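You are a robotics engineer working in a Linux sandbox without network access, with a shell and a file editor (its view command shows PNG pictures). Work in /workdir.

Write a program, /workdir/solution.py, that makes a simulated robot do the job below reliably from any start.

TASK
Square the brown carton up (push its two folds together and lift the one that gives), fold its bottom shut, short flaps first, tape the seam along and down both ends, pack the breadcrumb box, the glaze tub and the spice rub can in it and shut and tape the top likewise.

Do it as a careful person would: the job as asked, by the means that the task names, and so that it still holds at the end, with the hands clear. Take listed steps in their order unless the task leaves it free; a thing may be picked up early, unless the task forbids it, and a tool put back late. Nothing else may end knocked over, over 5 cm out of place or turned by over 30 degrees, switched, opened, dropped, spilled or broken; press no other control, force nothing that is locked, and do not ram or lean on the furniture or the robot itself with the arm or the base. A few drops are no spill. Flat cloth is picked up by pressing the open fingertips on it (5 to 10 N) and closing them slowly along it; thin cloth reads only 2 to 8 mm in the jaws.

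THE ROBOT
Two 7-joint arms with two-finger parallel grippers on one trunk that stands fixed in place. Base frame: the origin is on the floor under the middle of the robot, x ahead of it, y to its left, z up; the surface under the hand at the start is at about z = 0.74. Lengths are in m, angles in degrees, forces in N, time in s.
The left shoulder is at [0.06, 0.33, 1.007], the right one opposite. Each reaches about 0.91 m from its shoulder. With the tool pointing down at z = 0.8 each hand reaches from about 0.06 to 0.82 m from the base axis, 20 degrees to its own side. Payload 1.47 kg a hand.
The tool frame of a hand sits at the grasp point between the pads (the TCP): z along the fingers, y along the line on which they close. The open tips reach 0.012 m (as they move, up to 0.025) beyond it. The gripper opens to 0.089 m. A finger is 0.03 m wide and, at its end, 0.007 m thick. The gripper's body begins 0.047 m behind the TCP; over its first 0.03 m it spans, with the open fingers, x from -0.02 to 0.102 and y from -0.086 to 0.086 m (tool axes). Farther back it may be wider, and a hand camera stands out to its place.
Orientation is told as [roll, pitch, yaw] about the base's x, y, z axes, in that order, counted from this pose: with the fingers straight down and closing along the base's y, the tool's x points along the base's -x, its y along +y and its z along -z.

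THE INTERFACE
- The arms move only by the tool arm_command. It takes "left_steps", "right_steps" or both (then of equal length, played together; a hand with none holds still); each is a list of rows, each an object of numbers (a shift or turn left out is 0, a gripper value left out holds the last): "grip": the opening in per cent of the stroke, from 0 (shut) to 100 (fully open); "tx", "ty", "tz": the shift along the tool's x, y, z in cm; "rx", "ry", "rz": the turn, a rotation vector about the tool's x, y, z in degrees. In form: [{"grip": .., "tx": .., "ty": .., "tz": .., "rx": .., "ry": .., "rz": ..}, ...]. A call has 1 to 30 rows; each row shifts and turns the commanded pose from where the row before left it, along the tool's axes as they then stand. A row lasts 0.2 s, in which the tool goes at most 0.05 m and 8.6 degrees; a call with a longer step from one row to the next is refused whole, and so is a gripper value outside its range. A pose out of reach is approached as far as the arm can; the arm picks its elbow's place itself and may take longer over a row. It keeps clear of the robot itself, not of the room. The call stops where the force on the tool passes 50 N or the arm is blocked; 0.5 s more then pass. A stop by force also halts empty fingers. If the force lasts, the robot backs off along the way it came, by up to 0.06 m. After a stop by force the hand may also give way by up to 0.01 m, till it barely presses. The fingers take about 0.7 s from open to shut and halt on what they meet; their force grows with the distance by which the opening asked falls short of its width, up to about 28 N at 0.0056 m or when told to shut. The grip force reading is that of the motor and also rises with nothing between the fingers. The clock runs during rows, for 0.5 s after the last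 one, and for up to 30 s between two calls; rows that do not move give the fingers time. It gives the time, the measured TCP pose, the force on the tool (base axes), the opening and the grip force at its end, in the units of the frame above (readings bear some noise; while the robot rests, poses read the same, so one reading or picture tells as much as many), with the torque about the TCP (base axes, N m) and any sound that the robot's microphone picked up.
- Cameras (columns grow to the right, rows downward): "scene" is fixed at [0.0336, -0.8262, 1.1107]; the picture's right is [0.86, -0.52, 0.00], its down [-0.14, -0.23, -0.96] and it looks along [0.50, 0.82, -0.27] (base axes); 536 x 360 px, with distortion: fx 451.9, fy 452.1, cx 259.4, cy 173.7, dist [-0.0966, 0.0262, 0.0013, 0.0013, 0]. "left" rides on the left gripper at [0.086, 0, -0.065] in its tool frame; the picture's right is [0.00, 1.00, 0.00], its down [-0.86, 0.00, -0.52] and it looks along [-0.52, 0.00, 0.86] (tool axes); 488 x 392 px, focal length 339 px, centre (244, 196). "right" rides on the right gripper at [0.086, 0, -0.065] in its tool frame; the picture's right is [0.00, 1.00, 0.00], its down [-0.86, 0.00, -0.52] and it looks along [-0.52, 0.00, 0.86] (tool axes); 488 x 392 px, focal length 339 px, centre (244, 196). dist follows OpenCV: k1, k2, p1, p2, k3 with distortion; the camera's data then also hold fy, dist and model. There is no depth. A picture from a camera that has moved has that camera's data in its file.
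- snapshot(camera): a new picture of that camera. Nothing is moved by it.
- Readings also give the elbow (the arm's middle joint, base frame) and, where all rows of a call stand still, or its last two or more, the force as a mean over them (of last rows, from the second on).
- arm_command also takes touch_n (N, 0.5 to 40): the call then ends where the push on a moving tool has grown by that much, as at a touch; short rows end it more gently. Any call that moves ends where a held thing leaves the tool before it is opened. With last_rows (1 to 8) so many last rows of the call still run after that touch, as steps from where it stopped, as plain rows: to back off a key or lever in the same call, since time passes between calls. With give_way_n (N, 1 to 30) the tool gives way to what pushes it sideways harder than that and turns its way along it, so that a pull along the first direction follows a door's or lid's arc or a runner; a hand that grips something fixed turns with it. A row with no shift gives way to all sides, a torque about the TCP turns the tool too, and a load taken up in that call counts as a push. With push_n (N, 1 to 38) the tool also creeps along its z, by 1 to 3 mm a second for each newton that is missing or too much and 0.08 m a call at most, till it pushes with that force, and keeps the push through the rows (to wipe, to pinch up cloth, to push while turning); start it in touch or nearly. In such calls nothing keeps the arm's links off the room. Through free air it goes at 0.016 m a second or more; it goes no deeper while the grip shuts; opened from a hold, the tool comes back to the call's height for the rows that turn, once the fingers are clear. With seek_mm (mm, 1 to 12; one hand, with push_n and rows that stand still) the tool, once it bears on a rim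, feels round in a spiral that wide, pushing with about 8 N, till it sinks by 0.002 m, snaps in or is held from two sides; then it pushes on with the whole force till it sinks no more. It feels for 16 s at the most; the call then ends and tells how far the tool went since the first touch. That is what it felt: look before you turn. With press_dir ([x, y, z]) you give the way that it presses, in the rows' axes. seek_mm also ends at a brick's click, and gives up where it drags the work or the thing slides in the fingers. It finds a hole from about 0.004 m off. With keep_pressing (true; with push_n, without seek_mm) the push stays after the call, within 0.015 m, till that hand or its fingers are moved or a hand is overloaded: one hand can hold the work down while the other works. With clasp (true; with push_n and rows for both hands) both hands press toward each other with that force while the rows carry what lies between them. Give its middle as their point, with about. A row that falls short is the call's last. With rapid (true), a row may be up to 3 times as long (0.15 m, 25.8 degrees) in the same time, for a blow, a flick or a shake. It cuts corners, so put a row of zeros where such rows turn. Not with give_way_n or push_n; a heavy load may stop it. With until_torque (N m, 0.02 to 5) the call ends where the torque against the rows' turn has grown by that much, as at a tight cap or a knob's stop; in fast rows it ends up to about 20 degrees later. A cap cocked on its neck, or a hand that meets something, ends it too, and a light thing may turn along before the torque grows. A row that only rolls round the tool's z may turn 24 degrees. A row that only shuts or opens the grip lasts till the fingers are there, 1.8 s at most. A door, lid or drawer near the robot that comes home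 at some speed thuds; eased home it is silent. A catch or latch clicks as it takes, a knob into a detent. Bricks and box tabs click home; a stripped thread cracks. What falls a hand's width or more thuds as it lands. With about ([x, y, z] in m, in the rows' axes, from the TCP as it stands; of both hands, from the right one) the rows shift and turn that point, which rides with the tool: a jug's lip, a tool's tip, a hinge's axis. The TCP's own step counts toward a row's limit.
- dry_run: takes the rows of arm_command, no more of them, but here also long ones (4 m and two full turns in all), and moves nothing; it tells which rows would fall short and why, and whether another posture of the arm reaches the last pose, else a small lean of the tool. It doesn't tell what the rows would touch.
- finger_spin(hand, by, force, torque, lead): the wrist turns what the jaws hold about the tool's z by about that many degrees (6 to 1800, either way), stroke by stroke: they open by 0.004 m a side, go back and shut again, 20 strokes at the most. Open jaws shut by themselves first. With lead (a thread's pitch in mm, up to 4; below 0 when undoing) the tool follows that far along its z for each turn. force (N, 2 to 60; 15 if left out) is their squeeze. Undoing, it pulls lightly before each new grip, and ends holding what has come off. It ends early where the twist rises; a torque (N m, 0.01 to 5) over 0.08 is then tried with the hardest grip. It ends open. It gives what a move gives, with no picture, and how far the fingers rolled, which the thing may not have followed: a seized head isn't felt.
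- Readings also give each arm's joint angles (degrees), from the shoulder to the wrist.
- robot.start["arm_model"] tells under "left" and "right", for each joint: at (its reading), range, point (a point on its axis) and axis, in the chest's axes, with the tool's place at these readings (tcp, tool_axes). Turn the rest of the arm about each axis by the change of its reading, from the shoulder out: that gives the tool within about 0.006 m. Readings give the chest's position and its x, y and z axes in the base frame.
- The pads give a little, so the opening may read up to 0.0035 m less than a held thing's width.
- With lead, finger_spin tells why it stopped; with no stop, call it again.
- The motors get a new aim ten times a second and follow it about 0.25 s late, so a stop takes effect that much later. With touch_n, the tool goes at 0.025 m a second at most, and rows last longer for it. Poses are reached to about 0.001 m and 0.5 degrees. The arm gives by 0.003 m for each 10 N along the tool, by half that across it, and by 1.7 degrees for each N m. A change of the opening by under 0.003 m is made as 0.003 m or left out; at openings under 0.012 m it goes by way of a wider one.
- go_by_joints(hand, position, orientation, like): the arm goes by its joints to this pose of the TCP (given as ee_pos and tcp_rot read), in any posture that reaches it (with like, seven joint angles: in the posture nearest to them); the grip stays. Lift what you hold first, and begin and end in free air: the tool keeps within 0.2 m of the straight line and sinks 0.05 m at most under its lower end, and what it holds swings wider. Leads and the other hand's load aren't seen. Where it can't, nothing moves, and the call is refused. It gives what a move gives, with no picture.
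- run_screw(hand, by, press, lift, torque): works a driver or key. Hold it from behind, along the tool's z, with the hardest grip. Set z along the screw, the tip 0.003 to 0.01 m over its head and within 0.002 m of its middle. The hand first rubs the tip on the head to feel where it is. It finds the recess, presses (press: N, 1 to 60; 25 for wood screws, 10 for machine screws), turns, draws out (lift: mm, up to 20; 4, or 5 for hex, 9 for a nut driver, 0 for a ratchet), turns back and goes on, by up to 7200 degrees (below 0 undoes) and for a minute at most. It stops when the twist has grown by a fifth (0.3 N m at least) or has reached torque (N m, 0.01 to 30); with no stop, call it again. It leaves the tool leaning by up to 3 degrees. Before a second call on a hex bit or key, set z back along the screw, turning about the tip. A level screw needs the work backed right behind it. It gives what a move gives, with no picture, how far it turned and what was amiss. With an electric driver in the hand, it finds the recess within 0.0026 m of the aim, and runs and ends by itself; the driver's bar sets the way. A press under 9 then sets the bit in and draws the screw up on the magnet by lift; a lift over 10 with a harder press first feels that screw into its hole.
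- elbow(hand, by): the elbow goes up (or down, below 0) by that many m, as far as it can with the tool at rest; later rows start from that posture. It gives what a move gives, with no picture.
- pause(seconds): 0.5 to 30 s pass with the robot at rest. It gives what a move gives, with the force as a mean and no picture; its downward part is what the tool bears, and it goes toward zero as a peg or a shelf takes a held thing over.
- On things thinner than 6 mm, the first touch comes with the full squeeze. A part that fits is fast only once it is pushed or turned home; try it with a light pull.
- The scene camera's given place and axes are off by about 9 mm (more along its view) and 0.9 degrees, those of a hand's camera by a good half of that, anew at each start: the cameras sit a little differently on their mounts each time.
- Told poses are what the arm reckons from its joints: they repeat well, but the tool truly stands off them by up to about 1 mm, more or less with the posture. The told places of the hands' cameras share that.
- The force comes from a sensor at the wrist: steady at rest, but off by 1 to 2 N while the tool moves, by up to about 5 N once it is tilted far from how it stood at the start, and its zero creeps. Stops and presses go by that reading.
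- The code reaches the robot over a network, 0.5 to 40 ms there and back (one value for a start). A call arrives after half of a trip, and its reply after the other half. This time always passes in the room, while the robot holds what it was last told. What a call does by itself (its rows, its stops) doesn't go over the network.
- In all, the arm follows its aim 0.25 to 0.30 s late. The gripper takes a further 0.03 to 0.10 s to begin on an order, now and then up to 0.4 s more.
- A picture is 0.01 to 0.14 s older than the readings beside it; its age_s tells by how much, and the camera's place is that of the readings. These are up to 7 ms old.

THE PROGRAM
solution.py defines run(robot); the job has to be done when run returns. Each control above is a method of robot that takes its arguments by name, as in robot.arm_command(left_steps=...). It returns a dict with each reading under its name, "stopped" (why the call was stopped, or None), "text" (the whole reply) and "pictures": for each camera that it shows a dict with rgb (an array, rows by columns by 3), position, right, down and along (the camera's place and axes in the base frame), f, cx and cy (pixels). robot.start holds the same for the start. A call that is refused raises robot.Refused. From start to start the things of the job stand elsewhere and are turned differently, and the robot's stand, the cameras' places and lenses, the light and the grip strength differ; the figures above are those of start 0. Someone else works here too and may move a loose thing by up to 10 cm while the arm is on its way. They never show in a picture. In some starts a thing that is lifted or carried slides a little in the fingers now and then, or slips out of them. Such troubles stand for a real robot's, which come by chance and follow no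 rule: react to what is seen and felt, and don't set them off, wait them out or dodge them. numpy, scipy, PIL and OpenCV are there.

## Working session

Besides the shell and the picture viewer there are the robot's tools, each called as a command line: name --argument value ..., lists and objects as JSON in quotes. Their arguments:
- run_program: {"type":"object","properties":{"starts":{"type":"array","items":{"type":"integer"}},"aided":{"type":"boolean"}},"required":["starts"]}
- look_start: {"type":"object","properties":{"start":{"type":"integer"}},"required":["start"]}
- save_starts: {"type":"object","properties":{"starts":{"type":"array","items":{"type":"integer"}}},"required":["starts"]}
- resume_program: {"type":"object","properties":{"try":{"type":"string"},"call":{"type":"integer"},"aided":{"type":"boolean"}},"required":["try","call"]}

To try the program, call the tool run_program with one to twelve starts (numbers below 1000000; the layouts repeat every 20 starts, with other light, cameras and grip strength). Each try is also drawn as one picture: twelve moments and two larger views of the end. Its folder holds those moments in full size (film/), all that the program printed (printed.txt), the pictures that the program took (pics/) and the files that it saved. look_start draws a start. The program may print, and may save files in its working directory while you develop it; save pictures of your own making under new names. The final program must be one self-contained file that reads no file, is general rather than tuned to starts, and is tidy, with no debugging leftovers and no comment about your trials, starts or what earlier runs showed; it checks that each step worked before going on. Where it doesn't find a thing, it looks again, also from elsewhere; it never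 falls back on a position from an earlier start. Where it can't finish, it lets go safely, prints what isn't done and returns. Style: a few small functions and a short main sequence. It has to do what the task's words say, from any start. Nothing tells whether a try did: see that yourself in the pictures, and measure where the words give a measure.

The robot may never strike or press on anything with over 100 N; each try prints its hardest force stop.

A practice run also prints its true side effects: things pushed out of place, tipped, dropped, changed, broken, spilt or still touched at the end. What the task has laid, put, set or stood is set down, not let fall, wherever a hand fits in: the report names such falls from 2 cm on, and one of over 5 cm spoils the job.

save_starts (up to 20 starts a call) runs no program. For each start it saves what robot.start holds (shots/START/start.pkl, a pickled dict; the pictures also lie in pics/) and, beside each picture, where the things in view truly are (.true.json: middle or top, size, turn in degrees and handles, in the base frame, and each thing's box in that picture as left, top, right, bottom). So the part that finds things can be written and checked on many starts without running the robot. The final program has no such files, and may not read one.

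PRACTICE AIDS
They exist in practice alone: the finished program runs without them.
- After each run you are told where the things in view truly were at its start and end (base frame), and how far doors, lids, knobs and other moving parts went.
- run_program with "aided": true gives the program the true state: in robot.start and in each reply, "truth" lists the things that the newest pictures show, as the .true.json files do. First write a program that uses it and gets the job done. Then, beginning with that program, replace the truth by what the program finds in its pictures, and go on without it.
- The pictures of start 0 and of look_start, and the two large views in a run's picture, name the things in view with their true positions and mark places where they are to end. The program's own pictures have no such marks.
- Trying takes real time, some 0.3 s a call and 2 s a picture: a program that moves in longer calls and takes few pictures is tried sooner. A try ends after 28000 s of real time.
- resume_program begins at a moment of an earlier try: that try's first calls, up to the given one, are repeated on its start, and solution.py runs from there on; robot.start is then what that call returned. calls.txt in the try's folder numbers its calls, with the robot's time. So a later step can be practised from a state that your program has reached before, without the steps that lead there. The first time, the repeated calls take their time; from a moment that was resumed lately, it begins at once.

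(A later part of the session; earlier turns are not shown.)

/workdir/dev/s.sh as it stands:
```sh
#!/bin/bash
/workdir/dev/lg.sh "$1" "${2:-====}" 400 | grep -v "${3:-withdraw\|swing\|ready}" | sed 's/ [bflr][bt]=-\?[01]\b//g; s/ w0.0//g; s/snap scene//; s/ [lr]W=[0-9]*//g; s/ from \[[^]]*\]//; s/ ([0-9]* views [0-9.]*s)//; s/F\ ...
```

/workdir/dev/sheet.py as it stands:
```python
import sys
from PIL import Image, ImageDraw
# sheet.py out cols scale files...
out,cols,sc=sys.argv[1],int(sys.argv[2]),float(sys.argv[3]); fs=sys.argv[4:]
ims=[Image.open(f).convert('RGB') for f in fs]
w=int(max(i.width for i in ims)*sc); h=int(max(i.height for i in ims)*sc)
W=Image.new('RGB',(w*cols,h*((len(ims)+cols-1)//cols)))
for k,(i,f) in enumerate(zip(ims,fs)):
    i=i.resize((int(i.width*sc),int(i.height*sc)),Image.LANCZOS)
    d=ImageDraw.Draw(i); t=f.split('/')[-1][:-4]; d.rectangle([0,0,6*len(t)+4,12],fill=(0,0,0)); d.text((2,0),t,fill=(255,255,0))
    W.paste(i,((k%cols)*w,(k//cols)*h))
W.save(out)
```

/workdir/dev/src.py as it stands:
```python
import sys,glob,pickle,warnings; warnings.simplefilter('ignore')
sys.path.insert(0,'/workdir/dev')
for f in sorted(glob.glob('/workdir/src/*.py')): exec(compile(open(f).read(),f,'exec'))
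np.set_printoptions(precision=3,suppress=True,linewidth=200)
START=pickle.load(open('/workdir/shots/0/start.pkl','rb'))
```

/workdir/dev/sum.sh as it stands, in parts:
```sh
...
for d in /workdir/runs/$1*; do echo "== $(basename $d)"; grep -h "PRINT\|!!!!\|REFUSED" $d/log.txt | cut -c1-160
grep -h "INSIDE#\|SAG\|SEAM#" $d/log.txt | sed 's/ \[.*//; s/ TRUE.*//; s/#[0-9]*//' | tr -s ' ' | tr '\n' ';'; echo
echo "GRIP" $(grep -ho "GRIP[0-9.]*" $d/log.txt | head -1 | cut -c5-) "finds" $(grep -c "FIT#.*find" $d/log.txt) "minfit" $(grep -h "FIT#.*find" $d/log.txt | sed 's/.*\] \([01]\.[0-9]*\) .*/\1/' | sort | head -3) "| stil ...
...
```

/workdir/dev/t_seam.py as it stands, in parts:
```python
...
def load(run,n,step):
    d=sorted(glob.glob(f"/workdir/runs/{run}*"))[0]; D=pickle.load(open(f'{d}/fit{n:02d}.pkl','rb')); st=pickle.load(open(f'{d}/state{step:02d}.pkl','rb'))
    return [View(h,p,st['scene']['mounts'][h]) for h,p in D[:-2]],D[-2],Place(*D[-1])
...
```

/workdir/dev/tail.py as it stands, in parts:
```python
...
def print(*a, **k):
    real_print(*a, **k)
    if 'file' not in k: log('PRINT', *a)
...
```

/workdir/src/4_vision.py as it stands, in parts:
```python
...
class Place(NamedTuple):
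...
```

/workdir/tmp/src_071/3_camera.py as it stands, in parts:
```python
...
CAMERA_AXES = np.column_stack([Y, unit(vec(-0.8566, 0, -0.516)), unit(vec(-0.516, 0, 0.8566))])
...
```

run_program --starts '[0,3,11,17]' --aided true

```text
start 0: the program ran to its end; ended at 1121 s after 462 calls; force stops 0; side effects: none; picture: runs/073_start0/film.png
truly, at the start (base frame, m): brown carton middle [0.364, -0.026, 0.742], turned -80.0 degrees; breadcrumb box middle [0.248, 0.148, 0.76], turned 167.0 degrees; brown carton inside top [0.32, -0.034, 0.818], turned -80.0 degrees; glaze tub middle [0.482, 0.167, 0.761], turned 135.0 degrees; spice rub can middle [0.387, 0.211, 0.758], turned 71.0 degrees; brown carton back top flap middle [0.477, -0.159, 0.751], turned to 0.0 degrees (shut 90.0, open 0.0); brown carton back wall middle [0.389, -0.174, 0.751], turned to 178.0 degrees (shut 90.0, open 0.0); brown carton right top flap middle [0.478, -0.189, 0.744], turned to -0.0 degrees (shut 90.0, open 0.0); brown carton right wall middle [0.395, -0.204, 0.744], turned to 2.0 degrees (shut 90.0, open 0.0); brown carton left top flap middle [0.443, 0.018, 0.748], turned to 0.0 degrees (shut 90.0, open 0.0); brown carton front top flap middle [0.452, -0.011, 0.742], turned to 0.0 degrees (shut 90.0, open 0.0); brown carton back bottom flap middle [0.302, -0.189, 0.751], turned to 0.0 degrees (shut 90.0, open 0.0); brown carton left wall middle [0.359, 0.004, 0.748], turned to 2.0 degrees (shut 90.0, open 0.0); brown carton right bottom flap middle [0.311, -0.218, 0.744], turned to -0.0 degrees (shut 90.0, open 0.0); carton leaflet middle [0.703, -0.194, 0.873], turned -90.0 degrees; brown carton front bottom flap middle [0.277, -0.041, 0.742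], turned to 0.0 degrees (shut 90.0, open 0.0)
truly, at the end (base frame, m): brown carton middle [0.295, 0.014, 0.866], turned -155.0 degrees; breadcrumb box middle [0.248, 0.148, 0.76], turned 167.0 degrees; brown carton inside top [0.327, -0.056, 0.911], turned -155.0 degrees; spice rub can middle [0.387, 0.211, 0.758], turned 71.0 degrees; brown carton front bottom flap middle [0.308, -0.013, 0.94], turned to 52.5 degrees (shut 90.0, open 0.0); brown carton left bottom flap middle [0.386, -0.027, 0.914], turned to 88.8 degrees (shut 90.0, open 0.0); brown carton back bottom flap middle [0.342, -0.103, 0.944], turned to 45.3 degrees (shut 90.0, open 0.0); brown carton left wall middle [0.421, -0.012, 0.866], turned to 87.4 degrees (shut 90.0, open 0.0); brown carton right bottom flap middle [0.263, -0.087, 0.914], turned to 88.6 degrees (shut 90.0, open 0.0); brown carton back wall middle [0.353, -0.128, 0.866], turned to 92.6 degrees (shut 90.0, open 0.0); brown carton right wall middle [0.227, -0.102, 0.866], turned to 87.4 degrees (shut 90.0, open 0.0); red tape gun middle [0.463, -0.196, 0.769], turned -97.0 degrees; brown carton back top flap middle [0.353, -0.128, 0.778], turned to 0.7 degrees (shut 90.0, open 0.0)
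truly, parts that move: brown carton back top flap turns from 90 (shut) to 0 (open) degrees: 0 at the start, 0 to 4.3 on the way, 0.7 at the end; brown carton back wall turns from 90 (shut) to 0 (open) degrees: 178 at the start, 45 to 178 on the way, 92.6 at the end; brown carton right top flap turns from 90 (shut) to 0 (open) degrees: -0 at the start, -0 to -0 on the way, 0 at the end; brown carton right wall turns from 90 (shut) to 0 (open) degrees: 2 at the start, 2 to 135 on the way, 87.4 at the end; brown carton left top flap turns from 90 (shut) to 0 (open) degrees: 0 at the start, 0 to 1.5 on the way, 1.5 at the end; brown carton front top flap turns from 90 (shut) to 0 (open) degrees: 0 at the start, -1.5 to 1.3 on the way, 1.3 at the end; brown carton back bottom flap turns from 90 (shut) to 0 (open) degrees: 0 at the start, -2.1 to 82.7 on the way, 45.3 at the end; brown carton left wall turns from 90 (shut) to 0 (open) degrees: 2 at the start, 2 to 135.1 on the way, 87.4 at the end
Trying to fetch: the hands did not get to the tape gun.
Trying to fetch: the hands did not get to the tape gun.
Trying to fetch: the hands did not get to the tape gun.
Trying to fetch: the hands did not get to the tape gun.
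Trying to fetch: the hands did not get to the tape gun.

start 3: the program ran to its end; ended at 562 s after 317 calls; force stops 0; side effects: kit gun on the floor; picture: runs/073_start3/film.png
truly, at the start (base frame, m): brown carton middle [0.42, -0.078, 0.742], turned -77.0 degrees; breadcrumb box middle [0.414, 0.238, 0.76], turned -94.0 degrees; brown carton inside top [0.377, -0.088, 0.818], turned -77.0 degrees; glaze tub middle [0.397, 0.092, 0.761], turned -76.0 degrees; spice rub can middle [0.599, 0.102, 0.758], turned -159.0 degrees; brown carton back top flap middle [0.541, -0.203, 0.751], turned to 0.0 degrees (shut 90.0, open 0.0); brown carton right top flap middle [0.544, -0.234, 0.744], turned to -0.0 degrees (shut 90.0, open 0.0); carton leaflet middle [0.799, -0.118, 0.873], turned -82.0 degrees; brown carton back wall middle [0.455, -0.224, 0.751], turned to 178.0 degrees (shut 90.0, open 0.0); brown carton right wall middle [0.462, -0.253, 0.744], turned to 2.0 degrees (shut 90.0, open 0.0); red tape gun middle [0.51, -0.461, 0.769], turned -8.0 degrees; brown carton front top flap middle [0.507, -0.057, 0.742], turned to 0.0 degrees (shut 90.0, open 0.0); brown carton right bottom flap middle [0.379, -0.272, 0.744], turned to -0.0 degrees (shut 90.0, open 0.0); brown carton back bottom flap middle [0.368, -0.244, 0.751], turned to 0.0 degrees (shut 90.0, open 0.0); brown carton left top flap middle [0.496, -0.029, 0.748], turned to 0.0 degrees (shut 90.0, open 0.0); brown carton left wall middle [0.414, -0.048, 0.748], turned to 2.0 degrees (shut 90.0, open 0.0)
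truly, at the end (base frame, m): brown carton middle [0.468, -0.032, 0.866], turned -170.0 degrees; breadcrumb box middle [0.414, 0.238, 0.76], turned -94.0 degrees; glaze tub middle [0.397, 0.092, 0.761], turned -76.0 degrees; spice rub can middle [0.599, 0.102, 0.758], turned -159.0 degrees; brown carton back bottom flap middle [0.484, -0.156, 0.943], turned to 47.1 degrees (shut 90.0, open 0.0); brown carton right bottom flap middle [0.411, -0.121, 0.914], turned to 88.6 degrees (shut 90.0, open 0.0); brown carton front bottom flap middle [0.474, -0.062, 0.94], turned to 53.0 degrees (shut 90.0, open 0.0); brown carton back wall middle [0.489, -0.184, 0.866], turned to 92.6 degrees (shut 90.0, open 0.0); brown carton left bottom flap middle [0.546, -0.094, 0.914], turned to 88.8 degrees (shut 90.0, open 0.0); brown carton right wall middle [0.373, -0.126, 0.866], turned to 87.4 degrees (shut 90.0, open 0.0); brown carton left wall middle [0.584, -0.089, 0.866], turned to 87.4 degrees (shut 90.0, open 0.0); brown carton back top flap middle [0.489, -0.184, 0.778], turned to 0.1 degrees (shut 90.0, open 0.0); brown carton right top flap middle [0.373, -0.126, 0.782], turned to -0.0 degrees (shut 90.0, open 0.0); brown carton front top flap middle [0.469, -0.033, 0.778], turned to 1.8 degrees (shut 90.0, open 0.0); brown carton left top flap middle [0.583, -0.089, 0.782], turned to 0.7 degrees (shut 90.0, open 0.0)
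truly, parts that move: brown carton back top flap turns from 90 (shut) to 0 (open) degrees: 0 at the start, 0 to 3.1 on the way, 0.1 at the end; brown carton right top flap turns from 90 (shut) to 0 (open) degrees: -0 at the start, -0 to -0 on the way, -0 at the end; brown carton back wall turns from 90 (shut) to 0 (open) degrees: 178 at the start, 45 to 178 on the way, 92.6 at the end; brown carton right wall turns from 90 (shut) to 0 (open) degrees: 2 at the start, 2 to 135 on the way, 87.4 at the end; brown carton front top flap turns from 90 (shut) to 0 (open) degrees: 0 at the start, -1.9 to 2.6 on the way, 1.8 at the end; brown carton right bottom flap turns from 90 (shut) to 0 (open) degrees: -0 at the start, -0 to 129.9 on the way, 88.6 at the end; brown carton back bottom flap turns from 90 (shut) to 0 (open) degrees: 0 at the start, -2.2 to 85.4 on the way, 47.1 at the end; brown carton left top flap turns from 90 (shut) to 0 (open) degrees: 0 at the start, 0 to 0.7 on the way, 0.7 at the end
Trying to fetch: the tape gun was not found.
Trying to fetch: the tape gun was not found.
Trying to fetch: the tape gun was not found.
Trying to fetch: the tape gun was not found.
Trying to fetch: the tape gun was not found.

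start 11: the program ran to its end; ended at 621 s after 342 calls; force stops 0; side effects: none; picture: runs/073_start11/film.png
truly, at the start (base frame, m): brown carton middle [0.467, -0.042, 0.742], turned -124.0 degrees; breadcrumb box middle [0.315, 0.184, 0.76], turned 2.0 degrees; brown carton inside top [0.43, -0.017, 0.818], turned -124.0 degrees; glaze tub middle [0.529, 0.207, 0.761], turned 138.0 degrees; spice rub can middle [0.636, 0.268, 0.758], turned 76.0 degrees; brown carton back wall middle [0.383, -0.166, 0.751], turned to 178.0 degrees (shut 90.0, open 0.0); brown carton back top flap middle [0.456, -0.216, 0.751], turned to 0.0 degrees (shut 90.0, open 0.0); brown carton right wall middle [0.365, -0.191, 0.744], turned to 2.0 degrees (shut 90.0, open 0.0); brown carton right top flap middle [0.436, -0.239, 0.744], turned to -0.0 degrees (shut 90.0, open 0.0); brown carton front top flap middle [0.54, -0.092, 0.742], turned to 0.0 degrees (shut 90.0, open 0.0); brown carton left wall middle [0.484, -0.017, 0.748], turned to 2.0 degrees (shut 90.0, open 0.0); brown carton back bottom flap middle [0.309, -0.116, 0.751], turned to 0.0 degrees (shut 90.0, open 0.0); brown carton left top flap middle [0.554, -0.065, 0.748], turned to 0.0 degrees (shut 90.0, open 0.0); brown carton right bottom flap middle [0.295, -0.143, 0.744], turned to -0.0 degrees (shut 90.0, open 0.0); brown carton front bottom flap middle [0.394, 0.008, 0.742], turned to 0.0 degrees (shut 90.0, open 0.0); brown carton left bottom flap middle [0.414, 0.031, 0.748], turned to 0.0 degrees (shut 90.0, open 0.0)
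truly, at the end (base frame, m): brown carton middle [0.425, -0.026, 0.866], turned -166.0 degrees; breadcrumb box middle [0.315, 0.184, 0.76], turned 2.0 degrees; glaze tub middle [0.529, 0.207, 0.761], turned 138.0 degrees; spice rub can middle [0.636, 0.268, 0.758], turned 76.0 degrees; brown carton back bottom flap middle [0.449, -0.15, 0.944], turned to 45.3 degrees (shut 90.0, open 0.0); brown carton front bottom flap middle [0.432, -0.056, 0.94], turned to 52.9 degrees (shut 90.0, open 0.0); brown carton right bottom flap middle [0.374, -0.119, 0.914], turned to 88.6 degrees (shut 90.0, open 0.0); brown carton back wall middle [0.456, -0.177, 0.866], turned to 92.6 degrees (shut 90.0, open 0.0); brown carton left bottom flap middle [0.507, -0.083, 0.914], turned to 88.8 degrees (shut 90.0, open 0.0); brown carton right wall middle [0.337, -0.127, 0.866], turned to 87.4 degrees (shut 90.0, open 0.0); brown carton left wall middle [0.544, -0.075, 0.866], turned to 87.4 degrees (shut 90.0, open 0.0); brown carton back top flap middle [0.456, -0.176, 0.778], turned to 0.4 degrees (shut 90.0, open 0.0); brown carton front top flap middle [0.425, -0.027, 0.778], turned to 1.1 degrees (shut 90.0, open 0.0); brown carton right top flap middle [0.337, -0.127, 0.782], turned to -0.0 degrees (shut 90.0, open 0.0); red tape gun middle [0.689, -0.159, 0.823], turned -144.0 degrees; brown carton left top flap middle [0.544, -0.075, 0.782], turned to 0.0 degrees (shut 90.0, open 0.0)
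truly, parts that move: brown carton back wall turns from 90 (shut) to 0 (open) degrees: 178 at the start, 45 to 178 on the way, 92.6 at the end; brown carton back top flap turns from 90 (shut) to 0 (open) degrees: 0 at the start, 0 to 2.9 on the way, 0.4 at the end; brown carton right wall turns from 90 (shut) to 0 (open) degrees: 2 at the start, 2 to 135 on the way, 87.4 at the end; brown carton right top flap turns from 90 (shut) to 0 (open) degrees: -0 at the start, -0 to -0 on the way, -0 at the end; brown carton front top flap turns from 90 (shut) to 0 (open) degrees: 0 at the start, -1.5 to 1.1 on the way, 1.1 at the end; brown carton left wall turns from 90 (shut) to 0 (open) degrees: 2 at the start, 2 to 135.1 on the way, 87.4 at the end; brown carton back bottom flap turns from 90 (shut) to 0 (open) degrees: 0 at the start, -2.1 to 82.6 on the way, 45.3 at the end; brown carton left top flap turns from 90 (shut) to 0 (open) degrees: 0 at the start, 0 to 0 on the way, 0 at the end
Trying to fetch: the right arm has no posture for its next path.
Trying to fetch: the tape gun was not found.
Trying to fetch: the hands did not get to the tape gun.
Trying to fetch: the right arm has no posture for its next path.
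Trying to fetch: the tape gun was not found.

start 17: the program ran to its end; ended at 950 s after 439 calls; force stops 0; side effects: kit carton back is still touched; picture: runs/073_start17/film.png
truly, at the start (base frame, m): brown carton middle [0.472, -0.003, 0.742], turned -80.0 degrees; breadcrumb box middle [0.511, 0.353, 0.76], turned 175.0 degrees; brown carton inside top [0.428, -0.011, 0.818], turned -80.0 degrees; glaze tub middle [0.699, 0.237, 0.761], turned 1.0 degrees; spice rub can middle [0.577, 0.175, 0.758], turned 57.0 degrees; brown carton back wall middle [0.498, -0.15, 0.751], turned to 178.0 degrees (shut 90.0, open 0.0); brown carton back bottom flap middle [0.411, -0.166, 0.751], turned to 0.0 degrees (shut 90.0, open 0.0); brown carton right bottom flap middle [0.42, -0.195, 0.744], turned to -0.0 degrees (shut 90.0, open 0.0); brown carton right wall middle [0.504, -0.18, 0.744], turned to 2.0 degrees (shut 90.0, open 0.0); brown carton front bottom flap middle [0.384, -0.018, 0.742], turned to 0.0 degrees (shut 90.0, open 0.0); brown carton back top flap middle [0.586, -0.134, 0.751], turned to 0.0 degrees (shut 90.0, open 0.0); brown carton left bottom flap middle [0.383, 0.012, 0.748], turned to 0.0 degrees (shut 90.0, open 0.0); brown carton left wall middle [0.466, 0.027, 0.748], turned to 2.0 degrees (shut 90.0, open 0.0); brown carton right top flap middle [0.587, -0.165, 0.744], turned to -0.0 degrees (shut 90.0, open 0.0); brown carton front top flap middle [0.559, 0.013, 0.742], turned to 0.0 degrees (shut 90.0, open 0.0); brown carton left top flap middle [0.55, 0.042, 0.748], turned to 0.0 degrees (shut 90.0, open 0.0)
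truly, at the end (base frame, m): brown carton middle [0.275, -0.182, 0.845], turned 90.0 degrees; spice rub can middle [0.577, 0.175, 0.758], turned 57.0 degrees; red tape gun middle [0.611, -0.194, 0.769], turned -167.0 degrees; carton leaflet middle [0.886, -0.038, 0.873], turned -78.0 degrees; brown carton front top flap middle [0.341, -0.182, 0.785], turned to 0.8 degrees (shut 90.0, open 0.0); brown carton right top flap middle [0.287, -0.076, 0.731], turned to 0.1 degrees (shut 90.0, open 0.0); brown carton left top flap middle [0.286, -0.289, 0.731], turned to 0.1 degrees (shut 90.0, open 0.0); brown carton back top flap middle [0.238, -0.183, 0.672], turned to 0.6 degrees (shut 90.0, open 0.0)
truly, parts that move: brown carton back wall turns from 90 (shut) to 0 (open) degrees: 178 at the start, 45 to 178 on the way, 89.7 at the end; brown carton back bottom flap turns from 90 (shut) to 0 (open) degrees: 0 at the start, -2 to 82.8 on the way, 45.4 at the end; brown carton right bottom flap turns from 90 (shut) to 0 (open) degrees: -0 at the start, -0 to 136.6 on the way, 88.4 at the end; brown carton right wall turns from 90 (shut) to 0 (open) degrees: 2 at the start, 2 to 135 on the way, 90 at the end; brown carton front bottom flap turns from 90 (shut) to 0 (open) degrees: 0 at the start, 0 to 90.3 on the way, 51.3 at the end; brown carton back top flap turns from 90 (shut) to 0 (open) degrees: 0 at the start, 0 to 2.5 on the way, 0.6 at the end; brown carton left bottom flap turns from 90 (shut) to 0 (open) degrees: 0 at the start, 0 to 130.7 on the way, 87 at the end; brown carton left wall turns from 90 (shut) to 0 (open) degrees: 2 at the start, 2 to 135.1 on the way, 90 at the end
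Trying to fetch: the right hand did not get hold.
Trying to fetch: the right hand did not get hold.
Trying to fetch: the hands did not get to the tape gun.
Trying to fetch: the right hand did not get hold.
Trying to fetch: the right hand did not get hold.
```

```bash
cd /workdir; for s in 0 3 11 17; do echo "== $s"; grep "^DROP" runs/073_start$s/log.txt | sed 's/home \[[^]]*\]//; s/ tilt=.*//; s/  */ /g' | cut -c6-130; done;  python3 dev/sheet.py tmp/a.png 4 0.62 $(for s in 0 3 11 17; do ls runs/073_start$s/pics/*scene.png | tail -2 | head -1; done) $(for s in 0 3 11 17; do ls runs/073_start$s/pics/*scene.png | tail -1; done)
```

```text
== 0
0 fell 18/33 [0.389, -0.334, 0.769] -121.0 0 t=263 mid=[ 0.396 -0.08 0.866] yaw=-160.0
0 OK [0.408, -0.453, 0.769] 37.0 0 t=343 mid=[ 0.396 -0.08 0.866] yaw=-160.0
1 fell 24/34 [0.483, -0.195, 0.769] -109.0 0 t=370 mid=[ 0.348 -0.06 0.866] yaw=-154.0
1 FAILED [0.463, -0.196, 0.769] -97.0 0 t=1121 mid=[ 0.324 -0.057 0.866] yaw=-155.0
== 3
0 fell 26/31 [0.677, -0.072, 0.769] -103.0 0 t=245 mid=[ 0.487 -0.114 0.866] yaw=-172.0
0 OK [0.509, -0.457, 0.769] -5.0 0 t=356 mid=[ 0.479 -0.108 0.866] yaw=-170.0
trouble a thing slipped out of the right hand
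1 fell 29/31 [0.493, -0.449, 0.769] -6.0 0 t=373 mid=[ 0.479 -0.108 0.866] yaw=-170.0
1 OK [0.493, -0.449, 0.769] -6.0 0 t=385 mid=[ 0.479 -0.108 0.866] yaw=-170.0
2 fell 16/31 None None None t=407 mid=[ 0.479 -0.108 0.866] yaw=-170.0
2 FAILED None None None t=560 mid=[ 0.479 -0.108 0.866] yaw=-170.0
== 11
0 fell 27/32 [0.689, -0.159, 0.823] -144.0 90 t=256 mid=[ 0.441 -0.101 0.866] yaw=-166.0
0 FAILED [0.689, -0.159, 0.823] -144.0 90 t=615 mid=[ 0.441 -0.101 0.866] yaw=-166.0
== 17
0 fell 27/32 [0.701, -0.085, 0.769] -108.0 0 t=250 mid=[ 0.497 -0.112 0.866] yaw=-172.0
0 OK [0.625, -0.38, 0.769] 7.0 0 t=352 yaw=90.0
1 fell 19/32 [0.604, -0.206, 0.769] -180.0 0 t=377 yaw=90.0
1 FAILED [0.611, -0.194, 0.769] -167.0 0 t=950 yaw=90.0
```

View /workdir/tmp/a.png

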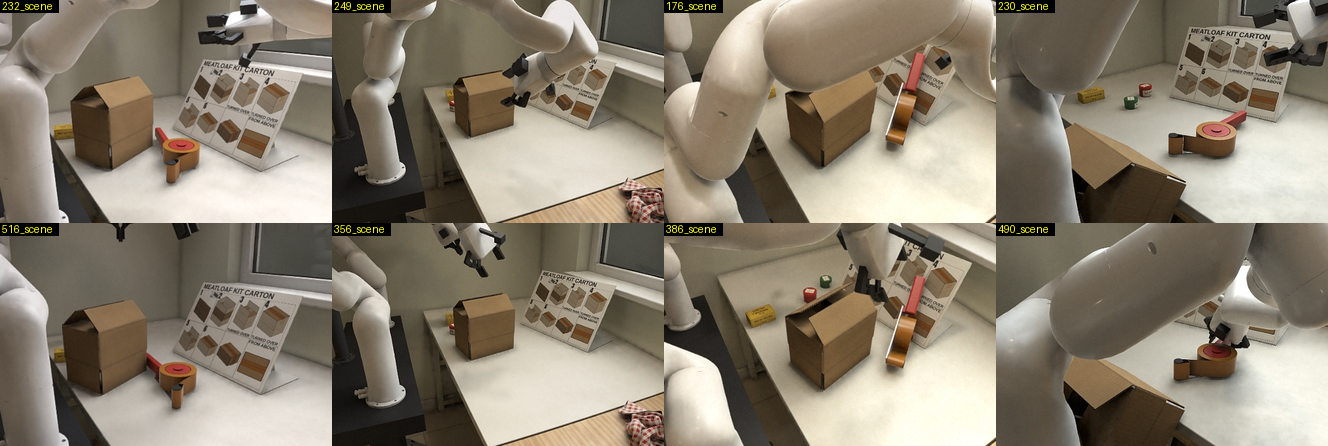

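```bash
cd /workdir
f(){ awk "/^DROP $2 fell/{p=1} p" runs/073_start$1/log.txt | grep -v "withdraw\|snap \|views_from\|FIT#.*identify" | sed 's/|L [^|]*|/|/; s/ from \[[^]]*\]//; s/ ([0-9]* views [0-9.]*s)//; s/experiment>put_gun_back>//; s/; the comm.*//; s/the force on the tool changed by as much as was asked/touch/; s/  */ /g' | cut -c1-175 | sed -n "$3"; }; f 17 0 '2,14p'; echo; f 17 1 '3,10p'; echo; f 0 1 '3,9p'; cut -d' ' -f1-3 runs/073_start17/calls.txt | tail -1
```

```text
152 271.0 move_gun>ready>swing>go_by_joints hand=left |R [0.5 -0.362 1.16 ] F[-0.3 0. 0.1] w88.7
153 273.1 move_gun>ready>swing>go_by_joints hand=right |R [0.5 -0.33 1.08] F[-0.1 -0.3 0. ] w88.7 q[1 -8 -1 106 0 81 108]
154 276.4 move_gun>ready right=10 |R [0.705 -0.024 1.044] F[-0.2 -0.6 0.1] w39.7
 FIT#63 move_gun>still_there tape gun[0/1] 0.95 [ 0.703 -0.086 -107.632] TRUE [0.701, -0.085, 0.769] yaw=-108.0 tilt=0
156 286.6 move_gun right=14 touch_n=5 |R [0.706 -0.025 0.816] F[-0.4 0.1 -0.1] w39.7 STOP stopped in row 13 (right hand): touch
164 304.8 move_gun>ready>swing>go_by_joints hand=left |R [0.501 -0.33 1.175] F[0. -0.2 -0.1] w39.7
165 306.8 move_gun>ready>swing>go_by_joints hand=right |R [0.501 -0.329 1.08 ] F[-0.2 0. 0.1] w39.7 q[2 -8 -1 107 0 81 111]
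166 310.1 move_gun>ready right=10 |R [0.708 -0.025 1.044] F[-0.1 0.1 -0.6] w39.7
 FIT#65 move_gun>still_there tape gun[0/1] 0.94 [ 0.705 -0.085 -110.103] TRUE [0.703, -0.084, 0.769] yaw=-110.0 tilt=0
168 322.3 move_gun right=14 touch_n=5 |R [0.708 -0.023 0.774] F[-0.2 -0.5 0.1] w39.7
 FIT#66 move_gun>still_there tape gun[0/1] 0.93 [ 0.702 -0.087 -111.969] TRUE [0.703, -0.084, 0.769] yaw=-111.0 tilt=0
170 323.4 move_gun>take>shift right=1 |R [0.708 -0.023 0.774] F[-0.3 0.5 0.1] w22.0 GRIP20.9
171 330.0 move_gun right=30 |R [0.501 -0.348 0.798] F[-0.4 0. -4.3] w22.0 the right wrist leant on something, up to 5 N

205 399.5 move_gun>ready>swing>go_by_joints hand=right |R [0.5 -0.33 1.08] F[-0.3 0. -0.2] w88.7 q[-92 32 113 105 -29 89 28]
206 401.3 move_gun>ready right=6 |R [0.663 -0.19 1.044] F[0. -0.1 -0.1] w40.0
 FIT#81 move_gun>still_there tape gun[0/1] 0.95 [ 0.608 -0.209 181.454] TRUE [0.604, -0.206, 0.769] yaw=-180.0 tilt=0
208 411.4 move_gun right=14 touch_n=5 |R [0.666 -0.189 0.82 ] F[-0.2 -0.5 -0.1] w40.0 STOP stopped in row 12 (right hand): touch
217 427.9 move_gun>ready>swing>go_by_joints hand=left |R [0.5 -0.333 1.177] F[-0.4 0.1 0.2] w40.0
218 430.0 move_gun>ready>swing>go_by_joints hand=right |R [0.5 -0.333 1.128] F[0.2 -0.6 -0.2] w40.0 q[-63 4 70 87 -12 100 42]
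219 431.6 move_gun>ready>swing>go_by_joints hand=right |R [0.5 -0.33 1.081] F[-0.3 0.1 0.2] w40.0 q[-93 32 113 105 -30 89 27]
220 433.4 move_gun>ready right=6 |R [0.665 -0.188 1.043] F[-0.7 -0.2 -0.6] w40.0

207 396.3 move_gun>ready>swing>go_by_joints hand=right |R [0.452 -0.352 1.116] F[-0.2 0.5 0.3] w88.9 q[-36 -2 50 97 -26 106 15]
208 398.3 move_gun>ready>swing>go_by_joints hand=right |R [0.485 -0.33 1.08 ] F[-0.1 0.2 0.4] w88.9 q[-84 49 118 106 -43 99 -29]
209 400.1 move_gun>ready right=6 |R [0.486 -0.133 1.043] F[0. 0. 0.5] w40.5
 FIT#80 move_gun>still_there tape gun[0/1] 0.95 [ 0.484 -0.193 -107.447] TRUE [0.483, -0.195, 0.769] yaw=-109.0 tilt=0
211 410.1 move_gun right=14 touch_n=5 |R [0.486 -0.132 0.82 ] F[0.3 0.1 0.6] w40.5 STOP stopped in row 12 (right hand): touch
219 428.6 move_gun>ready>swing>go_by_joints hand=left |R [0.432 -0.325 1.177] F[-0.2 0.3 0.3] w40.5
220 431.1 move_gun>ready>swing>go_by_joints hand=right |R [0.457 -0.327 1.128] F[-0.1 0.4 0.3] w40.5 q[-48 -12 63 102 -26 99 16]
439 949.8 s
```

```bash
cd /workdir; cat > tmp/q.py <<'E'
import json,glob,numpy as np
exec(open('/workdir/dev/src.py').read())
import pickle
for run,n in (('073_start17',63),('073_start17',81),('073_start0',80)):
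    D=pickle.load(open(f'runs/{run}/fit{n}.pkl','rb')); p=D[0][1]; g=Place(*D[-1])
    R=np.column_stack([p['right'],p['down'],p['along']])@CAMERA_AXES.T
    print(run,n,'z in gun frame',np.round([R[:,2]@g.along,R[:,2]@g.across,R[2,2]],2),'camera',np.round(R[:,0]@g.along,2))
E
python3 tmp/q.py; ls runs/073_start17/film; python3 dev/sheet.py tmp/a.png 4 0.62 runs/073_start17/fit63.jpg runs/073_start17/fit66.jpg runs/073_start17/fit81.jpg runs/073_start0/fit80.jpg $(ls runs/073_start17/film/* | sed -n '4,7p')
```

```text
073_start17 63 z in gun frame [ 0.01  0.34 -0.94] camera 1.0
073_start17 81 z in gun frame [-0.39 -0.35 -0.85] camera -0.92
073_start0 80 z in gun frame [-0.39 -0.34 -0.85] camera -0.92
00_0s.png
01_35s.png
02_82s.png
03_123s.png
04_176s.png
05_250s.png
06_322s.png
07_420s.png
08_596s.png
09_752s.png
10_881s.png
11_950s.png
```

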